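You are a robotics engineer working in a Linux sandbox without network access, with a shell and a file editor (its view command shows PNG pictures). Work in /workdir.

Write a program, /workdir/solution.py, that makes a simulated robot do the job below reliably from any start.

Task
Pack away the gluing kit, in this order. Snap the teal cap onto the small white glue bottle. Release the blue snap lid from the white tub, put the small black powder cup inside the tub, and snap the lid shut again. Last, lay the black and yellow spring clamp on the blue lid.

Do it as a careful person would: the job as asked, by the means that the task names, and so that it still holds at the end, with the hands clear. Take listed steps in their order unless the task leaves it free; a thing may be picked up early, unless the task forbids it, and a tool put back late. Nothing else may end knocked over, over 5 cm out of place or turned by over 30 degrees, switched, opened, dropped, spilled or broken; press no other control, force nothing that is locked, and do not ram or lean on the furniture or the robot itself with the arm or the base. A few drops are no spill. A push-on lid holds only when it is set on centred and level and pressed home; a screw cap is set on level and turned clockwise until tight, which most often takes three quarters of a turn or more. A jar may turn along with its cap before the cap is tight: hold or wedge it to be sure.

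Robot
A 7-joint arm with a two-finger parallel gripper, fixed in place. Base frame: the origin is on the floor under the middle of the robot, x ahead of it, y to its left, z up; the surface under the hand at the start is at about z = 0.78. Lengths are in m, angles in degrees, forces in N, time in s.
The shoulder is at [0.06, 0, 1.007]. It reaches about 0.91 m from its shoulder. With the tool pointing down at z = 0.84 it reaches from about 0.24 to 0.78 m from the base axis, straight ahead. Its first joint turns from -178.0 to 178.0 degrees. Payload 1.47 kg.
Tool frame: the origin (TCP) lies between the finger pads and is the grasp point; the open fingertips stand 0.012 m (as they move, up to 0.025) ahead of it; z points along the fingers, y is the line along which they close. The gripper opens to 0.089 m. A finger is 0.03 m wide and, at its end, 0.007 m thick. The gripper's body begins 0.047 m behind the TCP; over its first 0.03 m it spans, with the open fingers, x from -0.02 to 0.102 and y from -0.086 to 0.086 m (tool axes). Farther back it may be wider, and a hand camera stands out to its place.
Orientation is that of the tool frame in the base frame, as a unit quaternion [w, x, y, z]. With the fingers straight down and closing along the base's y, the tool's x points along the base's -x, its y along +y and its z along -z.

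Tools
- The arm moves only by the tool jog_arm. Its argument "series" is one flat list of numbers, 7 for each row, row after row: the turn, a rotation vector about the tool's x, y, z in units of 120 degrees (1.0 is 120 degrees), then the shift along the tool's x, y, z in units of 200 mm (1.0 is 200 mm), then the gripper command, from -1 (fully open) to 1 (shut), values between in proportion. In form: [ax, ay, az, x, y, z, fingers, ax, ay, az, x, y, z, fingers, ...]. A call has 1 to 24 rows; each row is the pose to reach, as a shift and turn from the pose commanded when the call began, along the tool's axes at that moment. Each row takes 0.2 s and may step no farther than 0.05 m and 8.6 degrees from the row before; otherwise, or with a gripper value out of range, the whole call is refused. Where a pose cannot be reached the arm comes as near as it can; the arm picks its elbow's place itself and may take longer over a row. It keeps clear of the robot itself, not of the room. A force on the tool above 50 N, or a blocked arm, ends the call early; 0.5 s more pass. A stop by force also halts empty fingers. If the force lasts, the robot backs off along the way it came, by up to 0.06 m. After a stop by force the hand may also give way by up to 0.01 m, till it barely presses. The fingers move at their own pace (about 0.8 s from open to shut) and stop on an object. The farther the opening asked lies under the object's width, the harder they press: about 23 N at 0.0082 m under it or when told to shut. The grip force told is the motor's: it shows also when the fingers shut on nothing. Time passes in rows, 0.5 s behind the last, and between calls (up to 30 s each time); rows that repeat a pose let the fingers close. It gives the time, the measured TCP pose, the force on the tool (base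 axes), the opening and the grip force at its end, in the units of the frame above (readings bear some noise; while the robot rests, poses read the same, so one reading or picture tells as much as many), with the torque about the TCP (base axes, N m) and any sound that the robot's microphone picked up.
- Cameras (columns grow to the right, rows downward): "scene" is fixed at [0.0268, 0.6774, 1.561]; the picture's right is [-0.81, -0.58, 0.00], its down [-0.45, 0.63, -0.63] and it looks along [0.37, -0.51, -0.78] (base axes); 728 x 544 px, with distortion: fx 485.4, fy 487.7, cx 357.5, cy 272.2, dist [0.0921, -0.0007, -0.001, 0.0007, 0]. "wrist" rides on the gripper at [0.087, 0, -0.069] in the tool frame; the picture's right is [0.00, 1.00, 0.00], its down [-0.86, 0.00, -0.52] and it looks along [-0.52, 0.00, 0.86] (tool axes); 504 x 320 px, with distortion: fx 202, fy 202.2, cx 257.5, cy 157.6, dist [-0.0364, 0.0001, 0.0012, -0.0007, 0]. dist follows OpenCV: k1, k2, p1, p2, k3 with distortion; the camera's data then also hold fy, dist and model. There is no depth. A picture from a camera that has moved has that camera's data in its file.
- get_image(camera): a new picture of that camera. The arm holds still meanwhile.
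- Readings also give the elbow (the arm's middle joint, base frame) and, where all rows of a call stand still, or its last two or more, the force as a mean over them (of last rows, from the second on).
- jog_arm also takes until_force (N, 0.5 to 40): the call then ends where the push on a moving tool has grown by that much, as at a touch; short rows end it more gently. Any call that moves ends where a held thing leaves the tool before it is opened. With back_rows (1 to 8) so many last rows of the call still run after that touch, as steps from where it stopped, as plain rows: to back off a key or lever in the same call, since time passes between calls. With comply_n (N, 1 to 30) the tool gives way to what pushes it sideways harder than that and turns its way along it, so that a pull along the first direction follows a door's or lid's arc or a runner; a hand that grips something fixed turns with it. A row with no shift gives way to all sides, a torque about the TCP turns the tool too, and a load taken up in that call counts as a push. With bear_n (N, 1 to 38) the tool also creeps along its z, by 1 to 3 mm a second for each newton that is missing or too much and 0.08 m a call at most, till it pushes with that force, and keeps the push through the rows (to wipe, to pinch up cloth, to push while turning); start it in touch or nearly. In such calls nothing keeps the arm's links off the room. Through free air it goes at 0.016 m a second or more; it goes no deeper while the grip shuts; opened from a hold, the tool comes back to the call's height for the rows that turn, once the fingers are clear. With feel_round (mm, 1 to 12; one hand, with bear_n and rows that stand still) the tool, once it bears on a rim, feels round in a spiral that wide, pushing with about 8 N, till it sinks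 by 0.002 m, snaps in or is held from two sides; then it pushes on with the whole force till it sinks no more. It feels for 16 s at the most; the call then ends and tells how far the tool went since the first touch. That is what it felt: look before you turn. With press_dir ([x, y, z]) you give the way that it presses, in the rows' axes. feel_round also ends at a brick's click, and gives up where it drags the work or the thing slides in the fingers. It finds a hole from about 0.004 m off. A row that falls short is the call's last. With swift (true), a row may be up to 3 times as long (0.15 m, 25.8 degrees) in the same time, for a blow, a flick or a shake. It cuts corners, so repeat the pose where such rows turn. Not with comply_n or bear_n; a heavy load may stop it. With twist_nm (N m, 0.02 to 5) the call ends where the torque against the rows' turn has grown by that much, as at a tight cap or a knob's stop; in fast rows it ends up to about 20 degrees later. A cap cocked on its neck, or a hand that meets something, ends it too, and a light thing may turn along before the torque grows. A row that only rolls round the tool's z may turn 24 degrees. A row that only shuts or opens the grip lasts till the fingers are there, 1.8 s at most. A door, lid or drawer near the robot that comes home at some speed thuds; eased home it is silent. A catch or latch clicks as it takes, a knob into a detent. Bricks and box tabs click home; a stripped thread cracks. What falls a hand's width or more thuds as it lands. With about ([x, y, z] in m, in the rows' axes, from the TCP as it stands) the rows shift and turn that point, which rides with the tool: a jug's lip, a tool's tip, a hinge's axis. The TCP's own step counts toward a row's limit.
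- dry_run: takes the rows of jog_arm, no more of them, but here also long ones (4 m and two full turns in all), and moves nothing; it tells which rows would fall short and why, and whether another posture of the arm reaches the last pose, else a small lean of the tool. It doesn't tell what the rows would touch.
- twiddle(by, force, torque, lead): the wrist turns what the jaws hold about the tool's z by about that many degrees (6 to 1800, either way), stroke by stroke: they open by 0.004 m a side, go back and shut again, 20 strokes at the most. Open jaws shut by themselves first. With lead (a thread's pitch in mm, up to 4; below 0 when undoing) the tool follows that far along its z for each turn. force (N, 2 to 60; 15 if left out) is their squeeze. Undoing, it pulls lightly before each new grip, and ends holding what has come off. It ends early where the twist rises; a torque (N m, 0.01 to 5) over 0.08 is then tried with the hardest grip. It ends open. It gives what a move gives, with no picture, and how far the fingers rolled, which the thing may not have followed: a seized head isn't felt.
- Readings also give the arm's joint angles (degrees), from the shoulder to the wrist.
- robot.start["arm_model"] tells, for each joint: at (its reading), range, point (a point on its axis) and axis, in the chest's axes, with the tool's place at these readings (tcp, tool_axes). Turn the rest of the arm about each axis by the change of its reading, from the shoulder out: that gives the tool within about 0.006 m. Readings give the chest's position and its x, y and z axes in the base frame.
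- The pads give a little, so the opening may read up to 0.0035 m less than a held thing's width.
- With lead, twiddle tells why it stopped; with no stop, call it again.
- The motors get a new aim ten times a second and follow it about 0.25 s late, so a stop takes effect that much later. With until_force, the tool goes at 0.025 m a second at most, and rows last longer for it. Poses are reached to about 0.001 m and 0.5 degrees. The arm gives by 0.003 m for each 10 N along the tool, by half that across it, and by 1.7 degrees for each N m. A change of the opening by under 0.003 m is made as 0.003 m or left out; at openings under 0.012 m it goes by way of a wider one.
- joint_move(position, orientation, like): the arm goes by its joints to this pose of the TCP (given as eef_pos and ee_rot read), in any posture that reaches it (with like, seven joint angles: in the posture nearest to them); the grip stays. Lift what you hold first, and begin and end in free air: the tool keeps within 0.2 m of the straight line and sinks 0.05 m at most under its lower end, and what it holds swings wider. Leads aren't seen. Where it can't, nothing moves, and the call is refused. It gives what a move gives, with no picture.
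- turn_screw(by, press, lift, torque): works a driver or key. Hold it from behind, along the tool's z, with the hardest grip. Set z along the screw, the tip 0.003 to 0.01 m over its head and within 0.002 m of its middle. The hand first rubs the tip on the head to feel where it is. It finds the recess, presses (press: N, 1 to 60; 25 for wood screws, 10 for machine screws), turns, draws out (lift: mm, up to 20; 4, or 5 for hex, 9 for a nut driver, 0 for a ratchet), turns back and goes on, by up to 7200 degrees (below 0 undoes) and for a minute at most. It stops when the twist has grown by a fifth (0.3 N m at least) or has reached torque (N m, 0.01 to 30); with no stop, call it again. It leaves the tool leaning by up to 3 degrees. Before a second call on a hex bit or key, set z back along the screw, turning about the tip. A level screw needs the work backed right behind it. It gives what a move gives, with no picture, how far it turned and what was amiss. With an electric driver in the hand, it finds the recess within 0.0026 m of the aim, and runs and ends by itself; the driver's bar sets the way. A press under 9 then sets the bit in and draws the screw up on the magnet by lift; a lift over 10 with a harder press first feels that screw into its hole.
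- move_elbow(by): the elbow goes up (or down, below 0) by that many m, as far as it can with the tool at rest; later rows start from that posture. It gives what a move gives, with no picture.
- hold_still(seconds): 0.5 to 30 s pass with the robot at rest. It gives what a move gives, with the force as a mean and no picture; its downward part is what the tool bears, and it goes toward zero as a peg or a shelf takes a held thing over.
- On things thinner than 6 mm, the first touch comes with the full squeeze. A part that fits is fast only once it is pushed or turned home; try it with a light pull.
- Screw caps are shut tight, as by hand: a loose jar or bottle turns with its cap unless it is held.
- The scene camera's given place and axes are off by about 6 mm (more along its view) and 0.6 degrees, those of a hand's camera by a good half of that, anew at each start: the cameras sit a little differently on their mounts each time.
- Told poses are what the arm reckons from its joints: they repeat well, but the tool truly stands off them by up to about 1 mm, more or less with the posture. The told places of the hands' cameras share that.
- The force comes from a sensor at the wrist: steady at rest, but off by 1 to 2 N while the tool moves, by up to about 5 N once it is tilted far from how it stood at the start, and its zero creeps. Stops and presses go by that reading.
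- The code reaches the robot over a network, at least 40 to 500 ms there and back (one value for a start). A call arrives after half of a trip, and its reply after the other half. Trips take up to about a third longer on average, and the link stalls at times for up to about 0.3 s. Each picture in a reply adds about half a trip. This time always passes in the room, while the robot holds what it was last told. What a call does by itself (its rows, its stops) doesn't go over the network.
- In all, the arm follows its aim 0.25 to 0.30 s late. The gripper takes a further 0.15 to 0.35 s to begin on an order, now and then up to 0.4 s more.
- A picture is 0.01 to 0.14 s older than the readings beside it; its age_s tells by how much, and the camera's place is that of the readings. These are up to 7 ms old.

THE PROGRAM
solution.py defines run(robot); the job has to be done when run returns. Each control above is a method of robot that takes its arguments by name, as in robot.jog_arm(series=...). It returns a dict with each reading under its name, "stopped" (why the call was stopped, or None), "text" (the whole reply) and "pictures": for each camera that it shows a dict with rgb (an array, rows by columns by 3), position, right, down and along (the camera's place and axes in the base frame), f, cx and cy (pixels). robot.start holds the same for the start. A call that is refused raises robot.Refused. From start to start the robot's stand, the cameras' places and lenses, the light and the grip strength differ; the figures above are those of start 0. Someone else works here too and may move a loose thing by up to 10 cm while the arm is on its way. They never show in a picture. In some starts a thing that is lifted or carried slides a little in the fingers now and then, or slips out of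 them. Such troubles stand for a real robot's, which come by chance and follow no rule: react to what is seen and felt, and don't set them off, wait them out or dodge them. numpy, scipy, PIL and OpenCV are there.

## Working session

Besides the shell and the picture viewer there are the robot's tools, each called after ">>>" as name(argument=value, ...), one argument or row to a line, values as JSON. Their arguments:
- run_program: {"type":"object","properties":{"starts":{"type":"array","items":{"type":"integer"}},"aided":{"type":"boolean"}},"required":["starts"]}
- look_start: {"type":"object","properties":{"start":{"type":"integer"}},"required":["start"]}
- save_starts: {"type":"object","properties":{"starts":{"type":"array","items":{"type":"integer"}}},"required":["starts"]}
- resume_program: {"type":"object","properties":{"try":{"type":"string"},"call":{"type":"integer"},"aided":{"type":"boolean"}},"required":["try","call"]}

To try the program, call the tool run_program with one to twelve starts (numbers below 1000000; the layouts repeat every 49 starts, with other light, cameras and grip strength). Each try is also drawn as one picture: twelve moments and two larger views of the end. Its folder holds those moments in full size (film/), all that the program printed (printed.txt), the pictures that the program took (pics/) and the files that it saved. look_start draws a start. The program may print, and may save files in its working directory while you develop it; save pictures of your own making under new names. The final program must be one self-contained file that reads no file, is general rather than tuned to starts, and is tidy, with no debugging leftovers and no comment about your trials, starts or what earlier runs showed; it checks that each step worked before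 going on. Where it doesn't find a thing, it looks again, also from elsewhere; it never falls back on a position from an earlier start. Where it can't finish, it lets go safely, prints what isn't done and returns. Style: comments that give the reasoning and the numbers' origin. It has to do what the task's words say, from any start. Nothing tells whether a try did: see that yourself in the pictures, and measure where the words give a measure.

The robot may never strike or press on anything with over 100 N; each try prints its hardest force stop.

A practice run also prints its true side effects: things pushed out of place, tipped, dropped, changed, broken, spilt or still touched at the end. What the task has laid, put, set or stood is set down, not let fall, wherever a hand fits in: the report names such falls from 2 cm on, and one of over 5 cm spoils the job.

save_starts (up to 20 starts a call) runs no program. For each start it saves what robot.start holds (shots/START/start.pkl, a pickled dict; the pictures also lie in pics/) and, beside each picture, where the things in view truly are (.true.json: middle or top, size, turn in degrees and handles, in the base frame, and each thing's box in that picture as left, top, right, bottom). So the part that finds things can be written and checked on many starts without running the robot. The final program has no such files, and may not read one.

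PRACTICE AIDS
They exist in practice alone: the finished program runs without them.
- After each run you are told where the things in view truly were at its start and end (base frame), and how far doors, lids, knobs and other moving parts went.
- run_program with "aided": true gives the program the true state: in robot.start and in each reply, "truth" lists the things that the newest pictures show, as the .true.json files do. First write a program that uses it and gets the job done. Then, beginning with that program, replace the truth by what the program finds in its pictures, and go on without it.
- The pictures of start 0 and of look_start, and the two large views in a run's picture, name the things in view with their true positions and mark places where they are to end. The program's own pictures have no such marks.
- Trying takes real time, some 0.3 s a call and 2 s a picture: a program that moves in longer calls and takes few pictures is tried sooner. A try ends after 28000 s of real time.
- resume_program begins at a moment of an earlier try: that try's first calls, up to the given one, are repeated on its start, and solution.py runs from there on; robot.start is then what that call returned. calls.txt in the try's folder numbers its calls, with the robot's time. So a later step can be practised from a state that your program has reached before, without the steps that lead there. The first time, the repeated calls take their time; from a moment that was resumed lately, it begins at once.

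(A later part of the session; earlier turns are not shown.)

View /workdir/pics/m1.png

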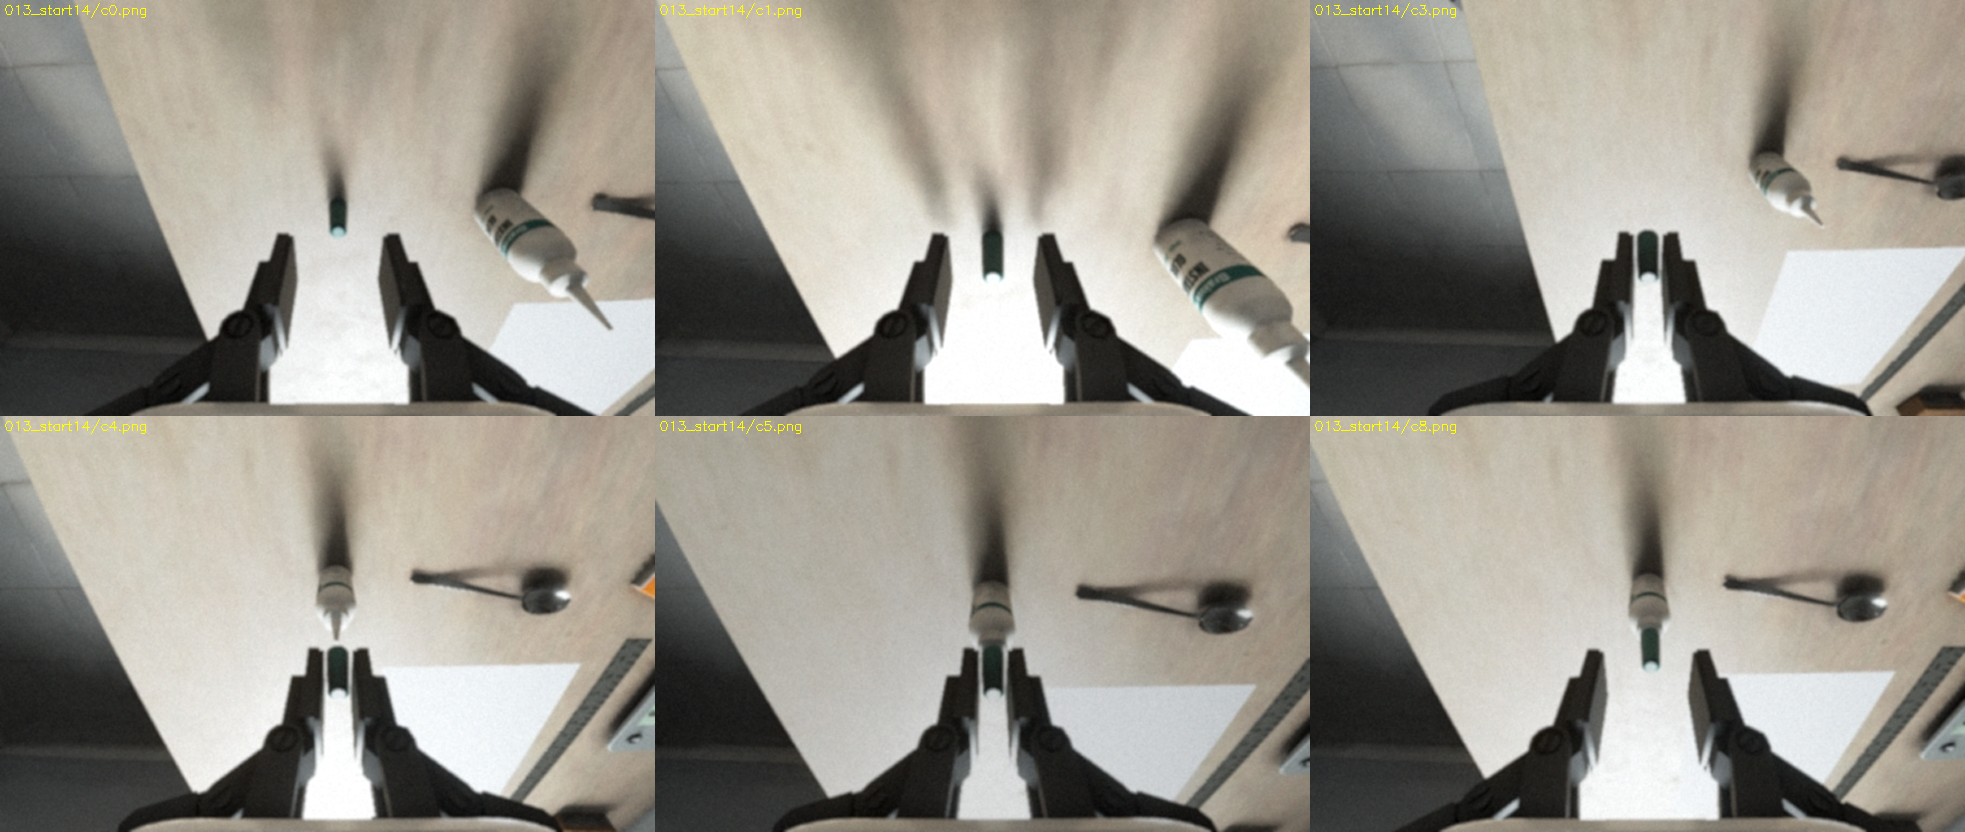

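```bash
mkdir -p /workdir/src; cd /workdir; cat > src/arm.py <<'EOF'
import cv2
import numpy as np
from scipy.optimize import least_squares
from scipy.spatial.transform import Rotation

UP = np.array([0.0, 0.0, 1.0])
STILL = np.zeros(3)
WIDE = 0.089
BASE_AXIS = np.array([0.06, 0.0])

class Trouble(Exception):
    pass

def heading(yaw):
    return np.array([np.cos(np.radians(yaw)), np.sin(np.radians(yaw)), 0.0])

def attitude(yaw, pitch=0.0):
    return Rotation.from_euler("yz", [-pitch, yaw], degrees=True).as_matrix() @ np.diag([-1.0, 1.0, -1.0])

def azimuth(p):
    return np.degrees(np.arctan2(p[1] - BASE_AXIS[1], p[0] - BASE_AXIS[0]))

def at(p, z):
    return np.array([p[0], p[1], z])

class Arm:
    def __init__(self, robot):
        self.robot = robot
        self.opening = WIDE
        self.read(robot.start)
        self.yaw = self.pitch = 0.0

    def read(self, reply):
        self.reply = reply
        self.p = np.array(reply["eef_pos"])
        self.R = Rotation.from_quat(np.roll(reply["ee_rot"], -1)).as_matrix()
        self.width = reply["grip_width"]

    def heard(self, sound):
        return any(line.startswith("heard") and sound in line for line in self.reply["text"].splitlines())

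    def series(self, rows):
        fingers = float(np.clip(1 - 2 * self.opening / WIDE, -1, 1))
        return [float(x) for turn, shift in rows
                for x in (*self.R.T @ turn / 120, *self.R.T @ shift / 0.2, fingers)]

    def jog(self, rows, **options):
        self.read(self.robot.jog_arm(series=self.series(rows), **options))
        return self.reply["stopped"]

    def row_to(self, p, yaw, pitch):
        return Rotation.from_matrix(attitude(yaw, pitch) @ self.R.T).as_rotvec(degrees=True), p - self.p

    def unfold(self, p, yaw):
        az = azimuth(p)
        self.yaw, self.pitch = az + (yaw - az) % 360, 0.0
        quat = np.roll(Rotation.from_matrix(attitude(yaw)).as_quat(), 1)
        like = [az, 0, 0, 100, 0, 85, 180 - (self.yaw - az)]
        self.read(self.robot.joint_move(position=list(map(float, p)), orientation=list(map(float, quat)), like=list(map(float, like))))

    def move(self, p, yaw=None, pitch=None, step=0.04, within=0.003, **options):
        az = azimuth(p)
        goal = np.array([*p, self.yaw if yaw is None else az + (yaw - az) % 360, self.pitch if pitch is None else pitch])
        for _ in range(8):
            start = np.array([*self.p, self.yaw, self.pitch])
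            way = goal - start
            count = int(np.ceil(max(1, np.linalg.norm(way[:3]) / step, np.hypot(*way[3:]) / 7.5)))
            poses = [start + way * (i + 1) / count for i in range(min(count, 22))]
            rows = [self.row_to(q[:3], *q[3:]) for q in poses]
            stopped = self.jog(rows + rows[-1:] * (within < 0.002), **options)
            self.yaw, self.pitch = poses[-1][3:]
            if stopped:
                return True
            if np.linalg.norm(self.p - poses[-1][:3]) > 0.015:
                raise Trouble("out of reach")
            if count <= 22 and np.linalg.norm(self.p - p) < within:
                break
        return False

    def place(self, p, yaw=None, pitch=None, step=0.04):
        return self.move(p, yaw, pitch, step, within=0.0006)

    def feel(self, p, force=2.0):
        return self.move(p, step=0.004, until_force=force)

    def grip(self, opening):
        self.opening = opening
        self.jog([(STILL, STILL)])

    def press(self):
        start = self.p.copy()
        for force in range(6, 39, 4):
            self.jog([(STILL, at(start - self.p, 0))] * 5, bear_n=force)
            self.note('press %d' % force)
            if self.heard("snap"):
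                return True
        return False
EOF
cat > src/aided.py <<'EOF'

import json
class Dev:
    def __init__(s, robot):
        s.robot = robot; s.T = {}; s.log = []; s.n = 0
        s.arm = a = Arm(robot); s.see(robot.start)
        rd = a.read
        def read(r): rd(r); s.see(r)
        a.read = read; a.note = s.note
        s.rng = np.random.default_rng(int(robot.start['eef_pos'][0]*1e4))
    def see(s, r):
        for t in r.get('truth') or []:
            o = s.T.get(t['name'])
            if o and np.linalg.norm(np.subtract(o['centre'], t['centre'])) > .012 and np.linalg.norm(np.subtract(o['centre'], s.arm.p)) > .09 and getattr(s,'held',None)!=t['name'] and t['centre'][2]<.85 and abs(o['centre'][2]-t['centre'][2])<.003:
                print('MOVED', t['name'], o['centre'], t['centre'], o['yaw'], t['yaw'], 't', r.get('time_s'), 'hand', s.arm.p)
            s.T[t['name']] = t
    def xy(s, n): return np.array(s.T[n]['centre'])*[1,1,0]
    def pic(s, tag, cam='wrist'):
        r = s.robot.get_image(camera=cam); s.see(r); p = r['pictures'][cam]; s.n += 1
        name = 'v%02d_%s' % (s.n, tag)
        cv2.imwrite(name + '.png', p['rgb'][..., ::-1])
        s.log.append(dict(name=name, tag=tag, cam={k: np.array(v).tolist() for k, v in p.items() if k != 'rgb'}, p=s.arm.p.tolist(), R=s.arm.R.tolist(), width=s.arm.width, yaw=s.arm.yaw, pitch=s.arm.pitch, T={k: {a: v[a] for a in ('centre','yaw','tilt')} for k, v in s.T.items()}))
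        json.dump(s.log, open('views.json', 'w'))
    def note(s, tag, *names):
        l = s.arm.reply
        extra=[x[:60] for x in l['text'].split('\n') if not x.startswith(('time_s','eef_pos','ee_rot','wrist_force','torque','grip_width','grasp_force','joint angles','elbow','chest','joints allow','mean force'))]
        print(tag, 't', l['time_s'], 'p', l['eef_pos'], 'F', l['wrist_force'], 'T', l['torque'], 'w', l['grip_width'], l['grasp_force'], '|', ' '.join('%s %s t%s' % (n[-3:], s.T[n]['centre'], s.T[n]['tilt']) for n in s.watch), extra or '')
    def room(s, p, yaw, pitch, w, skip):
        S = [(0,y*(w/2+.004),.008,.016) for y in (-1,1)]+[(0,y*(w/2+.012),-.02,.02) for y in (-1,1)]+[(0,y*(w/2+.022),-.055,.024) for y in (-1,1)]+[(0,0,-.1,.055),(0,0,-.16,.05),(.087,0,-.072,.028),(0,0,-.22,.06),(0,0,-.28,.075)]
        S = np.array(S); C = p + S[:, :3] @ attitude(yaw, pitch).T; best = 1
        for n, t in s.T.items():
            if n in skip: continue
            r = max(t['size'][:2]) / 2 * (1.15 if abs(t['size'][0]-t['size'][1])>.01 else 1)
            d = np.hypot(np.maximum(0, np.linalg.norm(C[:, :2] - t['centre'][:2], axis=1) - r), np.maximum(0, C[:, 2] - t['foot_top_z'][1])) - S[:, 3]
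            best = min(best, d.min())
        return best
    def pick(s, opts, f):
        sc = [min(f(o), .02) for o in opts]
        return opts[int(np.argmax(sc))]
    def yaws(s, p): return list(azimuth(p) + s.rng.permutation(np.arange(50, 311, 20)))

CAP,BOT,TUB,LID,CUP,CLA='glue cap','instant glue bottle','soda tub','tub lid','small powder cup','spring clamp'
def run(robot):
    d = Dev(robot); a = d.arm; Z = .78; d.watch = ()
    if LID not in d.T: d.pic('scene','scene')
    az0 = azimuth(d.xy(LID)) if LID in d.T else azimuth(a.p)
    for k, da in enumerate((32, 0, -32)):
        az = az0 + da; p = at(BASE_AXIS, Z + .27) + heading(az) * .42
        if k == 0: a.unfold(p + UP*.03, az + 180); a.opening = 0
        a.move(p, az + 180, -25); d.pic('survey')
    # calibration
    for k, dy in enumerate((45, 135, 225, 315)):
        lid = d.xy(LID); y = azimuth(lid) + dy
        if k == 0: a.move(at(lid, Z + .2), y, 0); d.pic('lidhigh')
        a.place(at(lid, Z + (.125, .16)[k % 2]) + heading(y) * .045 + heading(y + 90) * (.03, .03, -.03, -.03)[k], y, 0); d.pic('calib')
    d.watch = (LID,); a.move(at(d.xy(LID), Z + .115)); a.feel(at(d.xy(LID), Z + .085)); d.note('lid touch'); a.move(at(a.p, Z + .16))
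    # cap
    d.watch = (CAP, BOT); a.opening = .04
    y = d.pick(d.yaws(d.xy(CAP)), lambda y: d.room(at(d.xy(CAP), Z + .038), y, 0, .04, [CAP]))
    a.move(at(d.xy(CAP), Z + .16) + heading(y) * .02, y); d.pic('caphigh')
    a.move(at(d.xy(CAP), Z + .16)); a.place(at(d.xy(CAP), Z + .075)); d.pic('caplow')
    a.place(at(d.xy(CAP), Z + .06)); a.feel(at(d.xy(CAP), Z + .038)); a.place(at(d.xy(CAP), Z + .038)); d.pic('capat'); a.grip(0); d.note('cap grip'); d.held = CAP
    a.move(at(a.p, Z + .135), step=.02); d.pic('caphand'); d.note('cap up')
    for side in (.05, -.05):
        a.place(at(d.xy(BOT), Z + .135) + heading(y + 90) * side + heading(y) * .01); d.pic('botside')
    a.place(at(d.xy(BOT), Z + .132)); d.pic('botover'); d.note('over')
    a.feel(at(d.xy(BOT), Z + .097), 3); d.note('touch'); ok = a.press(); print('CAP', ok)
    a.jog([(STILL, UP * .003)]); a.grip(.04); d.note('let go'); a.move(at(a.p, Z + .135)); d.pic('capped'); d.note('capped'); d.held = None
    a.move(at(a.p, Z + .17))
    # release
    d.watch = (TUB, LID); a.opening = WIDE; az = azimuth(d.xy(TUB))
    rel = d.pick([r * sg for r in (70, 80, 90, 60, 100, 110) for sg in d.rng.permutation([1, -1])], lambda r: min(d.room(at(d.xy(TUB), Z + .045) - heading(az + r) * b, az + r + 180, -78, WIDE, [TUB, LID]) for b in (.015, .09)))
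    y = az + rel + 180; u = -heading(y); print('rel', rel)
    a.move(at(d.xy(TUB), Z + .16) - u * .03, y); d.pic('lidlook')
    R = attitude(y, -78); off = R @ [.015, 0, .0145]; corner = lambda: at(d.xy(TUB), Z + .063 - .002 - .026 * np.tan(np.radians(12))) + u * .004
    a.move(corner() - off - u * .075 + UP * .1, y, -78); a.place(corner() - off - u * .075); d.pic('lidside')
    a.place(corner() - off - u * .06); a.feel(corner() - off, 3); a.place(corner() - off); d.note('in'); a.grip(0); d.note('grip')
    ok = False
    down = [float(x) for x in a.R.T @ -UP]
    a.jog([(STILL, STILL)] * 5, bear_n=6, press_dir=down); d.note('bear')
    for k in range(8):
        a.jog([(np.cross(UP, u) * .5 * (i + 1), STILL) for i in range(4)], bear_n=6 + 2 * max(0, k - 2), press_dir=[float(x) for x in a.R.T @ -UP], about=[.012, 0, .011]); a.pitch += 2; d.note('lever')
        if a.heard('pop'): ok = True; break
    print('POP', ok)
    a.grip(WIDE); a.move(a.p - u * .075, step=.015); d.pic('popside'); d.note('out'); a.move(at(a.p, Z + .16))
    # lid off
    sg = d.rng.choice([-1, -1, 1]); print('grip side', sg)
    a.move(at(d.xy(LID), Z + .16), y, 0); d.pic('loose')
    def take(z, y):
        g = heading(y) * sg
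        a.move(at(d.xy(LID), z + .05) + g * .043, y); d.pic('lidnear'); a.place(at(d.xy(LID), z + .02) + g * .043); a.feel(at(d.xy(LID), z) + g * .043); a.feel(at(d.xy(LID), z) + g * .031, 3); d.note('at lid'); a.grip(0); d.note('lid grip'); d.held = LID
    opts = [(d.xy(TUB) + heading(an) * r, yy) for r in (.125, .15) for an in (-25, 0, -45, 100, 125) for yy in d.yaws(d.xy(TUB))]
    def sroom(o):
        sp, yy = o
        return min(d.room(at(sp, Z + .015) + heading(yy) * sg * .035, yy, 0, WIDE, [LID]), min(np.linalg.norm(sp[:2] - t['centre'][:2]) - .046 - max(t['size'][:2]) / 2 for n, t in d.T.items() if n != LID), d.room(at(d.xy(TUB), Z + .075) + heading(yy) * sg * .035, yy, 0, WIDE, [LID, TUB]))
    spot, yl = d.pick(opts, sroom); print('spot', spot, yl, sroom((spot, yl))); g = heading(yl) * sg
    a.move(at(a.p, Z + .16), yl); take(Z + .075, yl)
    a.move(at(a.p, Z + .105), step=.01); d.pic('lidhand'); d.note('lid up')
    a.move(at(spot, Z + .105) + g * .031); a.move(at(a.p, Z + .035)); a.feel(at(a.p, Z + .005)); d.note('lid set'); a.grip(WIDE); a.move(a.p + g * .008); a.move(at(a.p, Z + .16)); d.pic('lidparked'); d.note('parked'); d.held = None
    # cup
    d.watch = (CUP, TUB); a.opening = .022
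    y = d.pick(d.yaws(d.xy(CUP)), lambda y: d.room(at(d.xy(CUP), Z + .044), y, 0, .036, [CUP]))
    a.move(at(d.xy(CUP), Z + .16) + heading(y) * .04, y); d.pic('cuphigh')
    a.move(at(d.xy(CUP), Z + .16)); a.place(at(d.xy(CUP), Z + .09)); d.pic('cuplow')
    a.place(at(d.xy(CUP), Z + .065)); a.feel(at(d.xy(CUP), Z + .0445)); a.grip(.036); d.note('spread'); d.held = CUP
    a.move(at(a.p, Z + .128), step=.015); d.pic('cuphand'); d.note('cup up')
    a.move(at(d.xy(TUB), Z + .128) + heading(y) * .045, step=.025); d.pic('tublook'); a.place(at(d.xy(TUB), Z + .125)); d.pic('tubover'); d.note('over')
    a.feel(at(d.xy(TUB), Z + .04), 1.5); d.note('cup down'); a.grip(.022); a.move(at(a.p, Z + .135), step=.02); a.move(a.p + heading(y) * .06); d.pic('cupin'); d.note('cup in'); d.held = None
    # lid on
    d.watch = (LID, TUB); a.opening = WIDE; a.move(at(a.p, Z + .16))
    a.move(at(d.xy(LID), Z + .16) + g * .03, yl); d.pic('lidlook2'); take(Z + .016, yl)
    a.move(at(a.p, Z + .11), step=.02); d.pic('lidhand'); d.note('lid up'); off = at(a.p - d.xy(LID), 0)
    a.move(at(d.xy(TUB), Z + .11) + heading(yl) * .03); d.pic('tublook2')
    a.place(at(d.xy(TUB), Z + .092) + off); d.pic('lidover'); a.feel(at(d.xy(TUB), Z + .07) + off); d.note('lid down')
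    a.grip(WIDE); a.move(a.p + g * .008); a.move(at(a.p, Z + .125)); a.move(at(d.xy(LID), Z + .125) + heading(yl) * .03); d.pic('lidon'); d.note('lid on'); d.held = None
    a.grip(0); a.place(at(d.xy(LID), Z + .11)); a.feel(at(d.xy(LID), Z + .09)); d.note('touch'); ok = a.press(); print('LID', ok)
    a.move(at(a.p, Z + .11)); a.feel(at(a.p, Z + .09)); d.note('retouch'); a.move(at(a.p, Z + .16))
    # clamp
    d.watch = (CLA, LID); a.opening = .075
    def clamp(): y = d.T[CLA]['yaw']; return d.xy(CLA) - heading(y + 90) * .018, y
    c, yc = clamp(); y = yc + 180 * d.rng.integers(2); print('clamp yaw', y)
    a.move(at(c, Z + .18) + heading(y) * .05, y); d.pic('clamphigh'); c, yc = clamp(); grip = c + heading(yc) * .02
    a.move(at(grip, Z + .16)); a.place(at(grip, Z + .1)); d.pic('clamplow'); a.move(at(grip, Z + .06)); a.feel(at(grip, Z + .026), 3); a.grip(0); d.note('clamp grip'); d.held = CLA
    a.move(at(a.p, Z + .125), step=.02); d.pic('clamphand'); d.note('clamp up')
    a.move(at(d.xy(LID), Z + .125) + heading(y + 90) * .09 * np.sign(heading(y + 90) @ (a.p - d.xy(LID)))); d.pic('lidlook3')
    a.place(at(d.xy(LID), Z + .115) + heading(yc) * .02); d.pic('clampover'); a.feel(at(a.p, Z + .09)); d.note('laid'); a.grip(.075); a.move(at(a.p, Z + .18), step=.02); a.move(at(d.xy(LID), Z + .2) + heading(y) * .06); d.pic('end'); d.note('end')
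EOF
cat src/arm.py src/aided.py > solution.py
```

```text
(no output)
```

>>> run_program(
  starts=[1,2],
  aided=true,
)

```text
start 1: the program crashed; ended at 43 s after 29 calls; force stops 0; side effects: none; picture: runs/021_start1/film.png
truly, at the start (base frame, m): instant glue bottle middle [0.679, 0.029, 0.823], turned -45.0 degrees; soda tub middle [0.438, 0.156, 0.815], turned -45.0 degrees; small powder cup middle [0.544, 0.262, 0.796], turned -45.0 degrees; spring clamp middle [0.285, 0.425, 0.792], turned -45.0 degrees; tub lid middle [0.438, 0.156, 0.848], turned -45.0 degrees; marked pipe middle [0.276, 0.601, 0.848], turned -45.0 degrees; pipe lamp body middle [0.494, 0.437, 0.836], turned -69.0 degrees; pipe cradle middle [0.276, 0.601, 0.798], turned -45.0 degrees
truly, at the end (base frame, m): instant glue bottle middle [0.679, 0.029, 0.823], turned -45.0 degrees; soda tub middle [0.439, 0.156, 0.815], turned -45.0 degrees; small powder cup middle [0.544, 0.262, 0.796], turned -45.0 degrees; spring clamp middle [0.285, 0.425, 0.792], turned -45.0 degrees; tub lid middle [0.439, 0.156, 0.848], turned -45.0 degrees; glue cap middle [0.608, -0.042, 0.794], turned -45.0 degrees; paper sheet middle [0.958, -0.031, 0.78], its own corners [[0.778, -0.004, 0.78], [0.992, -0.21, 0.78], [1.138, -0.059, 0.78], [0.924, 0.147, 0.78]], 100% lying open
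lid touch t 38.6 p [0.4386, 0.1559, 0.8773] F [0.3, -0.1, 0.8] T [-0.02, 0.07, 0.0] w 0.0 21.7 | lid [0.439, 0.156, 0.848] t0 ['stopped in row 7: the force on the tool changed by as much a']
Traceback (most recent call last):
  File "solution.py", line 157, in run
    a.move(at(d.xy(CAP), Z + .16) + heading(y) * .02, y); d.pic('caphigh')
                                                          ~~~~~^^^^^^^^^^^
  File "solution.py", line 119, in pic
    s.log.append(dict(name=name, tag=tag, cam={k: np.array(v).tolist() for k, v in p.items() if k != 'rgb'}, p=s.arm.p.tolist(), R=s.arm.R.tolist(), width=s.arm.width, yaw=s.arm.yaw, pitch=s.arm.pitch, T={k: {a: v[a] for a in ('centre','yaw','tilt')} for k, v in s.T.items()}))
                                                                                                                                                                                                                    ~^^^
KeyError: 'yaw'

start 2: the program crashed; ended at 38 s after 27 calls; force stops 0; side effects: none; picture: runs/021_start2/film.png
truly, at the start (base frame, m): instant glue bottle middle [0.643, 0.064, 0.823], turned -45.0 degrees; soda tub middle [0.403, 0.191, 0.815], turned -45.0 degrees; small powder cup middle [0.509, 0.297, 0.796], turned -45.0 degrees; spring clamp middle [0.25, 0.46, 0.792], turned -45.0 degrees; tub lid middle [0.403, 0.191, 0.848], turned -45.0 degrees; marked pipe middle [0.24, 0.636, 0.848], turned -45.0 degrees; pipe cradle middle [0.24, 0.636, 0.798], turned -45.0 degrees; pipe lamp body middle [0.458, 0.473, 0.836], turned -69.0 degrees
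truly, at the end (base frame, m): instant glue bottle middle [0.643, 0.064, 0.823], turned -45.0 degrees; soda tub middle [0.404, 0.191, 0.815], turned -45.0 degrees; small powder cup middle [0.509, 0.297, 0.796], turned -45.0 degrees; spring clamp middle [0.25, 0.46, 0.792], turned -45.0 degrees; tub lid middle [0.404, 0.191, 0.848], turned -45.0 degrees; glue cap middle [0.573, -0.007, 0.794], turned -45.0 degrees; teaspoon middle [0.739, 0.152, 0.787], turned 37.0 degrees; paper sheet middle [0.923, 0.004, 0.78], its own corners [[0.743, 0.031, 0.78], [0.957, -0.175, 0.78], [1.103, -0.024, 0.78], [0.889, 0.183, 0.78]], 100% lying open; eraser middle [0.848, 0.269, 0.786], turned 25.0 degrees
lid touch t 30.4 p [0.4034, 0.1914, 0.8771] F [0.3, 0.2, 0.6] T [-0.02, 0.0, -0.01] w 0.0 16.1 | lid [0.404, 0.191, 0.848] t0 ['stopped in row 7: the force on the tool changed by as much a']
Traceback (most recent call last):
  File "solution.py", line 157, in run
    a.move(at(d.xy(CAP), Z + .16) + heading(y) * .02, y); d.pic('caphigh')
                                                          ~~~~~^^^^^^^^^^^
  File "solution.py", line 119, in pic
    s.log.append(dict(name=name, tag=tag, cam={k: np.array(v).tolist() for k, v in p.items() if k != 'rgb'}, p=s.arm.p.tolist(), R=s.arm.R.tolist(), width=s.arm.width, yaw=s.arm.yaw, pitch=s.arm.pitch, T={k: {a: v[a] for a in ('centre','yaw','tilt')} for k, v in s.T.items()}))
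                                                                                                                                                                                                                    ~^^^
KeyError: 'yaw'
```

```bash
cd /workdir; sed -i "s/        for t in r.get('truth') or \[\]:/        for t in r.get('truth') or []:\n            if 'yaw' not in t or 'size' not in t: continue/" src/aided.py; cat src/arm.py src/aided.py > solution.py
```

```text
(no output)
```

>>> run_program(
  starts=[1,2],
  aided=true,
)

```text
start 1: the program crashed; ended at 102 s after 76 calls; force stops 0; side effects: none; picture: runs/022_start1/film.png
truly, at the start (base frame, m): instant glue bottle middle [0.679, 0.029, 0.823], turned -45.0 degrees; soda tub middle [0.438, 0.156, 0.815], turned -45.0 degrees; small powder cup middle [0.544, 0.262, 0.796], turned -45.0 degrees; spring clamp middle [0.285, 0.425, 0.792], turned -45.0 degrees; tub lid middle [0.438, 0.156, 0.848], turned -45.0 degrees; marked pipe middle [0.276, 0.601, 0.848], turned -45.0 degrees; pipe lamp body middle [0.494, 0.437, 0.836], turned -69.0 degrees; pipe cradle middle [0.276, 0.601, 0.798], turned -45.0 degrees
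truly, at the end (base frame, m): instant glue bottle middle [0.68, 0.028, 0.823], turned -45.0 degrees; soda tub middle [0.439, 0.156, 0.815], turned -45.0 degrees; small powder cup middle [0.544, 0.262, 0.796], turned -45.0 degrees; spring clamp middle [0.285, 0.425, 0.792], turned -45.0 degrees; tub lid middle [0.439, 0.156, 0.848], turned -45.0 degrees; glue cap middle [0.68, 0.028, 0.86], turned -40.0 degrees; teaspoon middle [0.774, 0.117, 0.787], turned 37.0 degrees; paper sheet middle [0.958, -0.031, 0.78], its own corners [[0.778, -0.004, 0.78], [0.992, -0.21, 0.78], [1.138, -0.059, 0.78], [0.924, 0.147, 0.78]], 100% lying open; steel ruler middle [1.082, 0.05, 0.78], turned -46.0 degrees
t0 ['stopped in row 7: the force on the tool changed by as much a']
cap grip t 64.2 p [0.6075, -0.0414, 0.8177] F [0.1, -0.1, 0.0] T [-0.01, 0.03, 0.01] w 0.0136 26.6 | cap [0.607, -0.042, 0.794] t0 tle [0.679, 0.029, 0.823] t0 
cap up t 66.0 p [0.6072, -0.0431, 0.9154] F [0.3, -0.1, 0.1] T [0.01, 0.07, 0.0] w 0.0136 26.9 | cap [0.607, -0.044, 0.891] t0 tle [0.679, 0.029, 0.823] t0 
over t 84.7 p [0.6788, 0.0298, 0.9115] F [0.2, -0.1, 0.0] T [0.01, 0.05, 0.0] w 0.0136 27.0 | cap [0.679, 0.029, 0.887] t1 tle [0.679, 0.029, 0.823] t0 
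touch t 87.5 p [0.679, 0.0289, 0.8851] F [0.2, -0.2, 0.9] T [0.01, 0.03, 0.0] w 0.0136 26.9 | cap [0.679, 0.028, 0.861] t0 tle [0.679, 0.028, 0.823] t0 ['stopped in row 9: the force on the tool changed by as much a']
press 6 t 89.3 p [0.6798, 0.0289, 0.885] F [-0.5, -0.2, 5.4] T [0.01, 0.04, 0.0] w 0.0136 27.1 | cap [0.68, 0.028, 0.861] t0 tle [0.679, 0.028, 0.823] t0 
press 10 t 91.1 p [0.6799, 0.0287, 0.885] F [-1.9, -0.4, 10.4] T [0.02, 0.13, 0.0] w 0.0136 26.7 | cap [0.68, 0.028, 0.861] t1 tle [0.68, 0.028, 0.823] t0 
press 14 t 92.9 p [0.68, 0.0287, 0.8849] F [-2.5, 0.3, 13.5] T [0.02, 0.13, 0.0] w 0.0136 27.0 | cap [0.68, 0.028, 0.861] t1 tle [0.68, 0.028, 0.823] t0 
press 18 t 94.7 p [0.6802, 0.0287, 0.8847] F [-3.0, 0.8, 18.5] T [-0.05, 0.12, 0.0] w 0.0136 27.5 | cap [0.68, 0.028, 0.861] t0 tle [0.68, 0.028, 0.823] t0 
press 22 t 96.4 p [0.6799, 0.0288, 0.8846] F [-1.6, -0.4, 22.0] T [-0.06, 0.14, 0.0] w 0.0136 26.9 | cap [0.68, 0.028, 0.861] t0 tle [0.68, 0.028, 0.823] t0 
press 26 t 98.2 p [0.6795, 0.0288, 0.8815] F [-2.8, -0.2, 23.3] T [-0.07, 0.14, -0.01] w 0.0136 27.3 | cap [0.68, 0.028, 0.86] t0 tle [0.68, 0.028, 0.823] t0 ['heard: snap']
CAP True
let go t 101.2 p [0.6793, 0.0288, 0.8811] F [0.2, 0.1, -0.2] T [-0.02, 0.05, 0.01] w 0.0396 0.1 | cap [0.68, 0.028, 0.86] t0 tle [0.68, 0.028, 0.823] t0 
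Traceback (most recent call last):
  File "solution.py", line 166, in run
    a.jog([(STILL, UP * .003)]); a.grip(.04); d.note('let go'); a.move(at(a.p, Z + .135)); d.pic('capped'); d.note('capped'); d.held = None
                                                                ~~~~~~^^^^^^^^^^^^^^^^^^^
  File "solution.py", line 75, in move
    raise Trouble("out of reach")
<run_path>.Trouble: out of reach

start 2: the program crashed; ended at 174 s after 149 calls; force stops 0; side effects: soda tub was pushed out of place; soda cup is still touched; picture: runs/022_start2/film.png
truly, at the start (base frame, m): instant glue bottle middle [0.643, 0.064, 0.823], turned -45.0 degrees; soda tub middle [0.403, 0.191, 0.815], turned -45.0 degrees; small powder cup middle [0.509, 0.297, 0.796], turned -45.0 degrees; spring clamp middle [0.25, 0.46, 0.792], turned -45.0 degrees; tub lid middle [0.403, 0.191, 0.848], turned -45.0 degrees; marked pipe middle [0.24, 0.636, 0.848], turned -45.0 degrees; pipe cradle middle [0.24, 0.636, 0.798], turned -45.0 degrees; pipe lamp body middle [0.458, 0.473, 0.836], turned -69.0 degrees
truly, at the end (base frame, m): instant glue bottle middle [0.642, 0.064, 0.823], turned -45.0 degrees; soda tub middle [0.519, 0.17, 0.814], turned -43.0 degrees; small powder cup middle [0.519, 0.169, 0.869], turned -45.0 degrees; spring clamp middle [0.25, 0.46, 0.792], turned -45.0 degrees; tub lid middle [0.519, 0.17, 0.848], turned -43.0 degrees; glue cap middle [0.642, 0.064, 0.86], turned -50.0 degrees; teaspoon middle [0.739, 0.152, 0.787], turned 37.0 degrees; eraser middle [0.848, 0.269, 0.786], turned 25.0 degrees; pipe lamp body middle [0.458, 0.473, 0.836], turned -69.0 degrees; paper sheet middle [0.923, 0.004, 0.78], its own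 corners [[0.743, 0.031, 0.78], [0.957, -0.175, 0.78], [1.103, -0.024, 0.78], [0.889, 0.183, 0.78]], 100% lying open
truly, parts that move: test lamp switch turns from -12 (shut) to 12 (open) degrees: -12 at the start, -12 to -12 on the way, -12 at the end
403, 0.198, 0.843] t1 lid [0.404, 0.199, 0.876] t1 
MOVED soda tub [0.403, 0.198, 0.843] [0.517, 0.146, 0.844] -49.0 -49.0 t 124.7 hand [0.5231 0.1099 0.8853]
lid set t 126.9 p [0.5228, 0.1098, 0.8126] F [0.8, -0.1, 1.2] T [0.04, 0.08, 0.0] w 0.0 15.5 | tub [0.514, 0.168, 0.815] t0 lid [0.514, 0.169, 0.848] t0 ['stopped in row 3: the force on the tool changed by as much a']
parked t 130.9 p [0.5226, 0.1025, 0.9401] F [0.0, 0.5, 0.1] T [-0.06, 0.01, 0.0] w 0.0883 0.0 | tub [0.515, 0.168, 0.815] t0 lid [0.515, 0.169, 0.848] t0 
spread t 149.4 p [0.5085, 0.2968, 0.8243] F [0.4, -0.1, 0.2] T [-0.03, 0.03, 0.0] w 0.0356 0.0 | cup [0.508, 0.297, 0.797] t1 tub [0.515, 0.168, 0.815] t0 
cup up t 151.4 p [0.5093, 0.2963, 0.9079] F [0.4, 0.1, -0.8] T [-0.01, 0.05, 0.0] w 0.0356 0.1 | cup [0.509, 0.297, 0.88] t1 tub [0.515, 0.168, 0.815] t0 
over t 161.4 p [0.5147, 0.1673, 0.9052] F [0.4, 0.1, -0.5] T [-0.02, 0.06, 0.0] w 0.0356 0.1 | cup [0.514, 0.167, 0.877] t1 tub [0.515, 0.168, 0.815] t0 
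cup down t 163.0 p [0.5142, 0.1675, 0.8957] F [0.4, 0.0, -0.8] T [0.0, 0.06, 0.0] w 0.0356 0.1 | cup [0.514, 0.167, 0.87] t0 tub [0.515, 0.168, 0.815] t0 ['stopped in row 4: the force on the tool changed by as much a']
cup in t 166.0 p [0.4662, 0.2026, 0.9146] F [0.1, -0.2, 0.2] T [0.04, 0.02, 0.0] w 0.0216 0.1 | cup [0.514, 0.167, 0.869] t0 tub [0.515, 0.168, 0.815] t0 
Traceback (most recent call last):
  File "solution.py", line 209, in run
    a.move(at(d.xy(LID), Z + .16) + g * .03, yl); d.pic('lidlook2'); take(Z + .016, yl)
                                                                     ~~~~^^^^^^^^^^^^^^
  File "solution.py", line 189, in take
    a.move(at(d.xy(LID), z + .05) + g * .043, y); d.pic('lidnear'); a.place(at(d.xy(LID), z + .02) + g * .043); a.feel(at(d.xy(LID), z) + g * .043); a.feel(at(d.xy(LID), z) + g * .031, 3); d.note('at lid'); a.grip(0); d.note('lid grip'); d.held = LID
                                                                    ~~~~~~~^^^^^^^^^^^^^^^^^^^^^^^^^^^^^^^^^^^
  File "solution.py", line 81, in place
    return self.move(p, yaw, pitch, step, within=0.0006)
           ~~~~~~~~~^^^^^^^^^^^^^^^^^^^^^^^^^^^^^^^^^^^^
  File "solution.py", line 75, in move
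    raise Trouble("out of reach")
<run_path>.Trouble: out of reach
```

```bash
cd /workdir; cut -c1-210 runs/022_start1/printed.txt;  cut -c1-210 runs/022_start2/printed.txt
```

```text
lid touch t 34.0 p [0.4386, 0.156, 0.8772] F [0.0, -0.2, 0.9] T [0.0, 0.06, 0.0] w 0.0 21.4 | lid [0.439, 0.156, 0.848] t0 ['stopped in row 7: the force on the tool changed by as much a']
cap grip t 64.2 p [0.6075, -0.0414, 0.8177] F [0.1, -0.1, 0.0] T [-0.01, 0.03, 0.01] w 0.0136 26.6 | cap [0.607, -0.042, 0.794] t0 tle [0.679, 0.029, 0.823] t0 
cap up t 66.0 p [0.6072, -0.0431, 0.9154] F [0.3, -0.1, 0.1] T [0.01, 0.07, 0.0] w 0.0136 26.9 | cap [0.607, -0.044, 0.891] t0 tle [0.679, 0.029, 0.823] t0 
over t 84.7 p [0.6788, 0.0298, 0.9115] F [0.2, -0.1, 0.0] T [0.01, 0.05, 0.0] w 0.0136 27.0 | cap [0.679, 0.029, 0.887] t1 tle [0.679, 0.029, 0.823] t0 
touch t 87.5 p [0.679, 0.0289, 0.8851] F [0.2, -0.2, 0.9] T [0.01, 0.03, 0.0] w 0.0136 26.9 | cap [0.679, 0.028, 0.861] t0 tle [0.679, 0.028, 0.823] t0 ['stopped in row 9: the force on the tool changed by as mu
press 6 t 89.3 p [0.6798, 0.0289, 0.885] F [-0.5, -0.2, 5.4] T [0.01, 0.04, 0.0] w 0.0136 27.1 | cap [0.68, 0.028, 0.861] t0 tle [0.679, 0.028, 0.823] t0 
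press 10 t 91.1 p [0.6799, 0.0287, 0.885] F [-1.9, -0.4, 10.4] T [0.02, 0.13, 0.0] w 0.0136 26.7 | cap [0.68, 0.028, 0.861] t1 tle [0.68, 0.028, 0.823] t0 
press 14 t 92.9 p [0.68, 0.0287, 0.8849] F [-2.5, 0.3, 13.5] T [0.02, 0.13, 0.0] w 0.0136 27.0 | cap [0.68, 0.028, 0.861] t1 tle [0.68, 0.028, 0.823] t0 
press 18 t 94.7 p [0.6802, 0.0287, 0.8847] F [-3.0, 0.8, 18.5] T [-0.05, 0.12, 0.0] w 0.0136 27.5 | cap [0.68, 0.028, 0.861] t0 tle [0.68, 0.028, 0.823] t0 
press 22 t 96.4 p [0.6799, 0.0288, 0.8846] F [-1.6, -0.4, 22.0] T [-0.06, 0.14, 0.0] w 0.0136 26.9 | cap [0.68, 0.028, 0.861] t0 tle [0.68, 0.028, 0.823] t0 
press 26 t 98.2 p [0.6795, 0.0288, 0.8815] F [-2.8, -0.2, 23.3] T [-0.07, 0.14, -0.01] w 0.0136 27.3 | cap [0.68, 0.028, 0.86] t0 tle [0.68, 0.028, 0.823] t0 ['heard: snap']
CAP True
let go t 101.2 p [0.6793, 0.0288, 0.8811] F [0.2, 0.1, -0.2] T [-0.02, 0.05, 0.01] w 0.0396 0.1 | cap [0.68, 0.028, 0.86] t0 tle [0.68, 0.028, 0.823] t0 
Traceback (most recent call last):
  File "solution.py", line 166, in run
    a.jog([(STILL, UP * .003)]); a.grip(.04); d.note('let go'); a.move(at(a.p, Z + .135)); d.pic('capped'); d.note('capped'); d.held = None
                                                                ~~~~~~^^^^^^^^^^^^^^^^^^^
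  File "solution.py", line 75, in move
    raise Trouble("out of reach")
<run_path>.Trouble: out of reach
lid touch t 38.2 p [0.4038, 0.1916, 0.877] F [0.4, -0.1, 0.8] T [0.0, 0.0, 0.0] w 0.0 15.6 | lid [0.404, 0.191, 0.848] t0 ['stopped in row 7: the force on the tool changed by as much a']
cap grip t 56.2 p [0.5732, -0.0071, 0.8183] F [0.0, 0.2, 0.0] T [-0.02, -0.01, 0.0] w 0.0132 22.5 | cap [0.573, -0.007, 0.794] t0 tle [0.643, 0.064, 0.823] t0 
cap up t 57.8 p [0.5734, -0.0069, 0.9153] F [0.1, 0.0, -0.3] T [0.0, 0.02, -0.01] w 0.0132 22.2 | cap [0.573, -0.007, 0.891] t1 tle [0.643, 0.064, 0.823] t0 
over t 65.9 p [0.643, 0.0641, 0.9119] F [0.3, 0.2, -0.4] T [-0.04, 0.05, -0.01] w 0.0132 22.0 | cap [0.642, 0.065, 0.888] t1 tle [0.643, 0.064, 0.823] t0 
touch t 68.3 p [0.6432, 0.0636, 0.8855] F [0.0, -0.2, 1.9] T [0.01, 0.03, 0.0] w 0.0132 20.9 | cap [0.643, 0.064, 0.861] t0 tle [0.642, 0.064, 0.823] t0 ['stopped in row 9: the force on the tool changed by as m
press 6 t 69.9 p [0.6443, 0.0639, 0.8855] F [-1.1, -0.1, 6.6] T [-0.03, 0.08, 0.0] w 0.0132 21.8 | cap [0.644, 0.064, 0.861] t0 tle [0.643, 0.064, 0.823] t1 
press 10 t 71.5 p [0.6434, 0.0637, 0.885] F [-1.3, -0.7, 9.7] T [-0.03, 0.07, 0.0] w 0.0127 22.0 | cap [0.643, 0.064, 0.861] t0 tle [0.643, 0.064, 0.823] t0 
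press 14 t 73.1 p [0.6434, 0.0634, 0.8838] F [-1.9, -0.5, 13.1] T [-0.03, 0.09, 0.0] w 0.0127 22.0 | cap [0.643, 0.064, 0.86] t1 tle [0.643, 0.064, 0.823] t0 ['heard: snap']
CAP True
let go t 75.7 p [0.6433, 0.0635, 0.8838] F [0.3, -0.2, -0.2] T [0.03, 0.03, 0.0] w 0.04 0.1 | cap [0.642, 0.064, 0.86] t0 tle [0.642, 0.064, 0.823] t0 
capped t 77.4 p [0.6424, 0.0636, 0.9141] F [0.2, 0.0, 0.0] T [-0.01, 0.02, 0.0] w 0.04 0.1 | cap [0.642, 0.064, 0.86] t0 tle [0.642, 0.064, 0.823] t0 
rel 70
in t 97.8 p [0.4062, 0.1782, 0.8243] F [0.5, -0.2, 0.2] T [0.04, -0.12, 0.04] w 0.0888 0.0 | tub [0.404, 0.191, 0.815] t0 lid [0.404, 0.191, 0.848] t0 
grip t 99.5 p [0.4062, 0.1779, 0.8245] F [0.2, -0.3, 0.3] T [0.05, -0.14, 0.02] w 0.0788 21.2 | tub [0.404, 0.192, 0.815] t0 lid [0.404, 0.192, 0.848] t0 
bear t 101.1 p [0.4063, 0.178, 0.8244] F [-1.1, -0.8, 6.0] T [0.05, -0.13, 0.02] w 0.0788 22.5 | tub [0.404, 0.193, 0.815] t0 lid [0.404, 0.193, 0.848] t0 
lever t 102.5 p [0.4062, 0.1778, 0.8247] F [1.0, -0.2, 4.9] T [0.24, -0.11, 0.03] w 0.0788 21.6 | tub [0.404, 0.193, 0.815] t0 lid [0.404, 0.193, 0.848] t0 
lever t 103.9 p [0.4066, 0.1778, 0.8252] F [-0.3, -0.7, 5.6] T [0.24, 0.12, 0.1] w 0.0788 21.7 | tub [0.404, 0.193, 0.815] t0 lid [0.404, 0.193, 0.848] t0 
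lever t 105.3 p [0.4067, 0.1773, 0.8255] F [0.8, 1.0, 5.0] T [0.16, 0.02, -0.02] w 0.0788 21.7 | tub [0.404, 0.193, 0.815] t0 lid [0.404, 0.193, 0.848] t0 
lever t 106.7 p [0.407, 0.1769, 0.8256] F [1.3, -0.2, 8.3] T [0.23, 0.11, 0.03] w 0.0788 21.7 | tub [0.404, 0.193, 0.815] t0 lid [0.404, 0.193, 0.849] t1 ['heard: pop']
POP True
out t 110.3 p [0.418, 0.1022, 0.823] F [0.4, 0.1, 0.1] T [0.06, -0.11, 0.03] w 0.0883 0.0 | tub [0.404, 0.193, 0.815] t0 lid [0.404, 0.193, 0.848] t0 
grip side 1
spot [0.51728847 0.14017272 0.        ] 279.294452058244 0.03681869526066602
at lid t 120.0 p [0.4086, 0.1624, 0.8556] F [0.4, -0.2, 0.1] T [0.03, 0.06, 0.0] w 0.0883 0.0 | tub [0.404, 0.193, 0.815] t0 lid [0.404, 0.193, 0.848] t0 
lid grip t 121.9 p [0.4089, 0.1623, 0.856] F [0.7, -0.3, 2.5] T [0.02, 0.08, 0.0] w 0.0797 21.5 | tub [0.403, 0.198, 0.815] t0 lid [0.403, 0.199, 0.848] t0 
lid up t 123.0 p [0.4091, 0.1622, 0.8845] F [0.6, 0.0, -0.4] T [0.0, 0.08, 0.0] w 0.0797 21.8 | tub [0.403, 0.198, 0.843] t1 lid [0.404, 0.199, 0.876] t1 
MOVED soda tub [0.403, 0.198, 0.843] [0.517, 0.146, 0.844] -49.0 -49.0 t 124.7 hand [0.5231 0.1099 0.8853]
lid set t 126.9 p [0.5228, 0.1098, 0.8126] F [0.8, -0.1, 1.2] T [0.04, 0.08, 0.0] w 0.0 15.5 | tub [0.514, 0.168, 0.815] t0 lid [0.514, 0.169, 0.848] t0 ['stopped in row 3: the force on the tool changed by as m
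parked t 130.9 p [0.5226, 0.1025, 0.9401] F [0.0, 0.5, 0.1] T [-0.06, 0.01, 0.0] w 0.0883 0.0 | tub [0.515, 0.168, 0.815] t0 lid [0.515, 0.169, 0.848] t0 
spread t 149.4 p [0.5085, 0.2968, 0.8243] F [0.4, -0.1, 0.2] T [-0.03, 0.03, 0.0] w 0.0356 0.0 | cup [0.508, 0.297, 0.797] t1 tub [0.515, 0.168, 0.815] t0 
cup up t 151.4 p [0.5093, 0.2963, 0.9079] F [0.4, 0.1, -0.8] T [-0.01, 0.05, 0.0] w 0.0356 0.1 | cup [0.509, 0.297, 0.88] t1 tub [0.515, 0.168, 0.815] t0 
over t 161.4 p [0.5147, 0.1673, 0.9052] F [0.4, 0.1, -0.5] T [-0.02, 0.06, 0.0] w 0.0356 0.1 | cup [0.514, 0.167, 0.877] t1 tub [0.515, 0.168, 0.815] t0 
cup down t 163.0 p [0.5142, 0.1675, 0.8957] F [0.4, 0.0, -0.8] T [0.0, 0.06, 0.0] w 0.0356 0.1 | cup [0.514, 0.167, 0.87] t0 tub [0.515, 0.168, 0.815] t0 ['stopped in row 4: the force on the tool changed by as 
cup in t 166.0 p [0.4662, 0.2026, 0.9146] F [0.1, -0.2, 0.2] T [0.04, 0.02, 0.0] w 0.0216 0.1 | cup [0.514, 0.167, 0.869] t0 tub [0.515, 0.168, 0.815] t0 
Traceback (most recent call last):
  File "solution.py", line 209, in run
    a.move(at(d.xy(LID), Z + .16) + g * .03, yl); d.pic('lidlook2'); take(Z + .016, yl)
                                                                     ~~~~^^^^^^^^^^^^^^
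  File "solution.py", line 189, in take
    a.move(at(d.xy(LID), z + .05) + g * .043, y); d.pic('lidnear'); a.place(at(d.xy(LID), z + .02) + g * .043); a.feel(at(d.xy(LID), z) + g * .043); a.feel(at(d.xy(LID), z) + g * .031, 3); d.note('at lid'); a.g
                                                                    ~~~~~~~^^^^^^^^^^^^^^^^^^^^^^^^^^^^^^^^^^^
  File "solution.py", line 81, in place
    return self.move(p, yaw, pitch, step, within=0.0006)
           ~~~~~~~~~^^^^^^^^^^^^^^^^^^^^^^^^^^^^^^^^^^^^
  File "solution.py", line 75, in move
    raise Trouble("out of reach")
<run_path>.Trouble: out of reach
```

```bash
cd /workdir; awk '$2>97 && $2<124' runs/022_start2/calls.txt | tr '\n' ';'; cat src/arm.py > solution.py; sed '/^def run/,$d' src/aided.py >> solution.py; cat >> solution.py <<'EOF'
def run(robot):
    d = Dev(robot); a = d.arm; Z = .78; d.watch=(TUB,LID); a.opening=0
    u=a.R[:,2]*[1,1,0]; u/=np.linalg.norm(u); a.yaw=np.degrees(np.arctan2(-u[1],-u[0]))%360; a.pitch=-70
    d.note('start'); d.pic('a')
    a.read(robot.hold_still(seconds=1)); d.note('still')
    a.grip(WIDE); d.note('open'); d.pic('b'); a.jog([(STILL,-u*.02)]); d.note('back'); a.jog([(STILL,-u*.04)]); d.note('back'); d.pic('c')
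    a.move(at(a.p,Z+.16)); a.move(at(d.xy(LID),Z+.13),a.yaw,0); a.grip(0); a.move(at(a.p,Z+.11)); a.feel(at(a.p,Z+.09)); d.note('touch')
EOF
```

```text
81 97.8 s jog_arm;82 99.5 s jog_arm;83 101.1 s jog_arm;84 102.5 s jog_arm;85 103.9 s jog_arm;86 105.3 s jog_arm;87 106.7 s jog_arm;88 108.5 s jog_arm;89 110.3 s jog_arm;90 110.3 s get_image;91 111.5 s jog_arm;92 114.1 s jog_arm;93 114.2 s get_image;94 115.1 s jog_arm;95 116.1 s jog_arm;96 116.1 s get_image;97 117.2 s jog_arm;98 118.8 s jog_arm;99 120.0 s jog_arm;100 121.9 s jog_arm;101 123.0 s jog_arm;102 123.1 s get_image;
```

>>> resume_program(
  try="022_start2",
  call=87,
  aided=true,
)

```text
start 2: the program ran to its end; ended at 120 s after 12 calls; force stops 0; side effects: soda tub/cap is still touched; picture: runs/023_start2/film.png
truly, at the start (base frame, m): instant glue bottle middle [0.643, 0.064, 0.823], turned -45.0 degrees; soda tub middle [0.403, 0.191, 0.815], turned -45.0 degrees; small powder cup middle [0.509, 0.297, 0.796], turned -45.0 degrees; spring clamp middle [0.25, 0.46, 0.792], turned -45.0 degrees; tub lid middle [0.403, 0.191, 0.848], turned -45.0 degrees; marked pipe middle [0.24, 0.636, 0.848], turned -45.0 degrees; pipe cradle middle [0.24, 0.636, 0.798], turned -45.0 degrees; pipe lamp body middle [0.458, 0.473, 0.836], turned -69.0 degrees
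truly, at the end (base frame, m): instant glue bottle middle [0.642, 0.064, 0.823], turned -45.0 degrees; soda tub middle [0.405, 0.193, 0.815], turned -46.0 degrees; small powder cup middle [0.509, 0.297, 0.796], turned -45.0 degrees; tub lid middle [0.405, 0.194, 0.848], turned -46.0 degrees; glue cap middle [0.642, 0.064, 0.86], turned -50.0 degrees; pipe lamp body middle [0.458, 0.473, 0.836], turned -69.0 degrees; teaspoon middle [0.739, 0.152, 0.787], turned 37.0 degrees
start t 106.7 p [0.407, 0.1769, 0.8256] F [1.3, -0.2, 8.3] T [0.23, 0.11, 0.03] w 0.0788 22.3 | tub [0.404, 0.193, 0.815] t0 lid [0.404, 0.193, 0.849] t1 ['heard: pop']
still t 108.3 p [0.407, 0.1769, 0.8256] F [1.1, -0.1, 8.2] T [0.15, 0.1, 0.06] w 0.0788 21.6 | tub [0.404, 0.193, 0.815] t0 lid [0.404, 0.193, 0.849] t1 
open t 110.1 p [0.4069, 0.1767, 0.8256] F [0.5, -0.1, 0.2] T [0.05, -0.1, 0.04] w 0.0883 0.0 | tub [0.404, 0.193, 0.815] t0 lid [0.404, 0.193, 0.848] t0 ['heard: snap']
back t 111.0 p [0.4097, 0.1572, 0.823] F [0.4, 0.0, -0.3] T [0.12, -0.09, 0.04] w 0.0883 0.1 | tub [0.404, 0.193, 0.815] t0 lid [0.404, 0.193, 0.848] t0 
back t 111.8 p [0.4159, 0.1179, 0.8223] F [0.3, -0.3, 0.3] T [0.04, -0.12, 0.0] w 0.0883 0.0 | tub [0.404, 0.193, 0.815] t0 lid [0.404, 0.193, 0.848] t0 
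touch t 120.1 p [0.4054, 0.1928, 0.8769] F [0.5, -0.2, 0.6] T [0.02, 0.05, 0.0] w 0.0 16.3 | tub [0.405, 0.193, 0.815] t0 lid [0.405, 0.194, 0.848] t0 ['stopped in row 5: the force on the tool changed by as much a']
```

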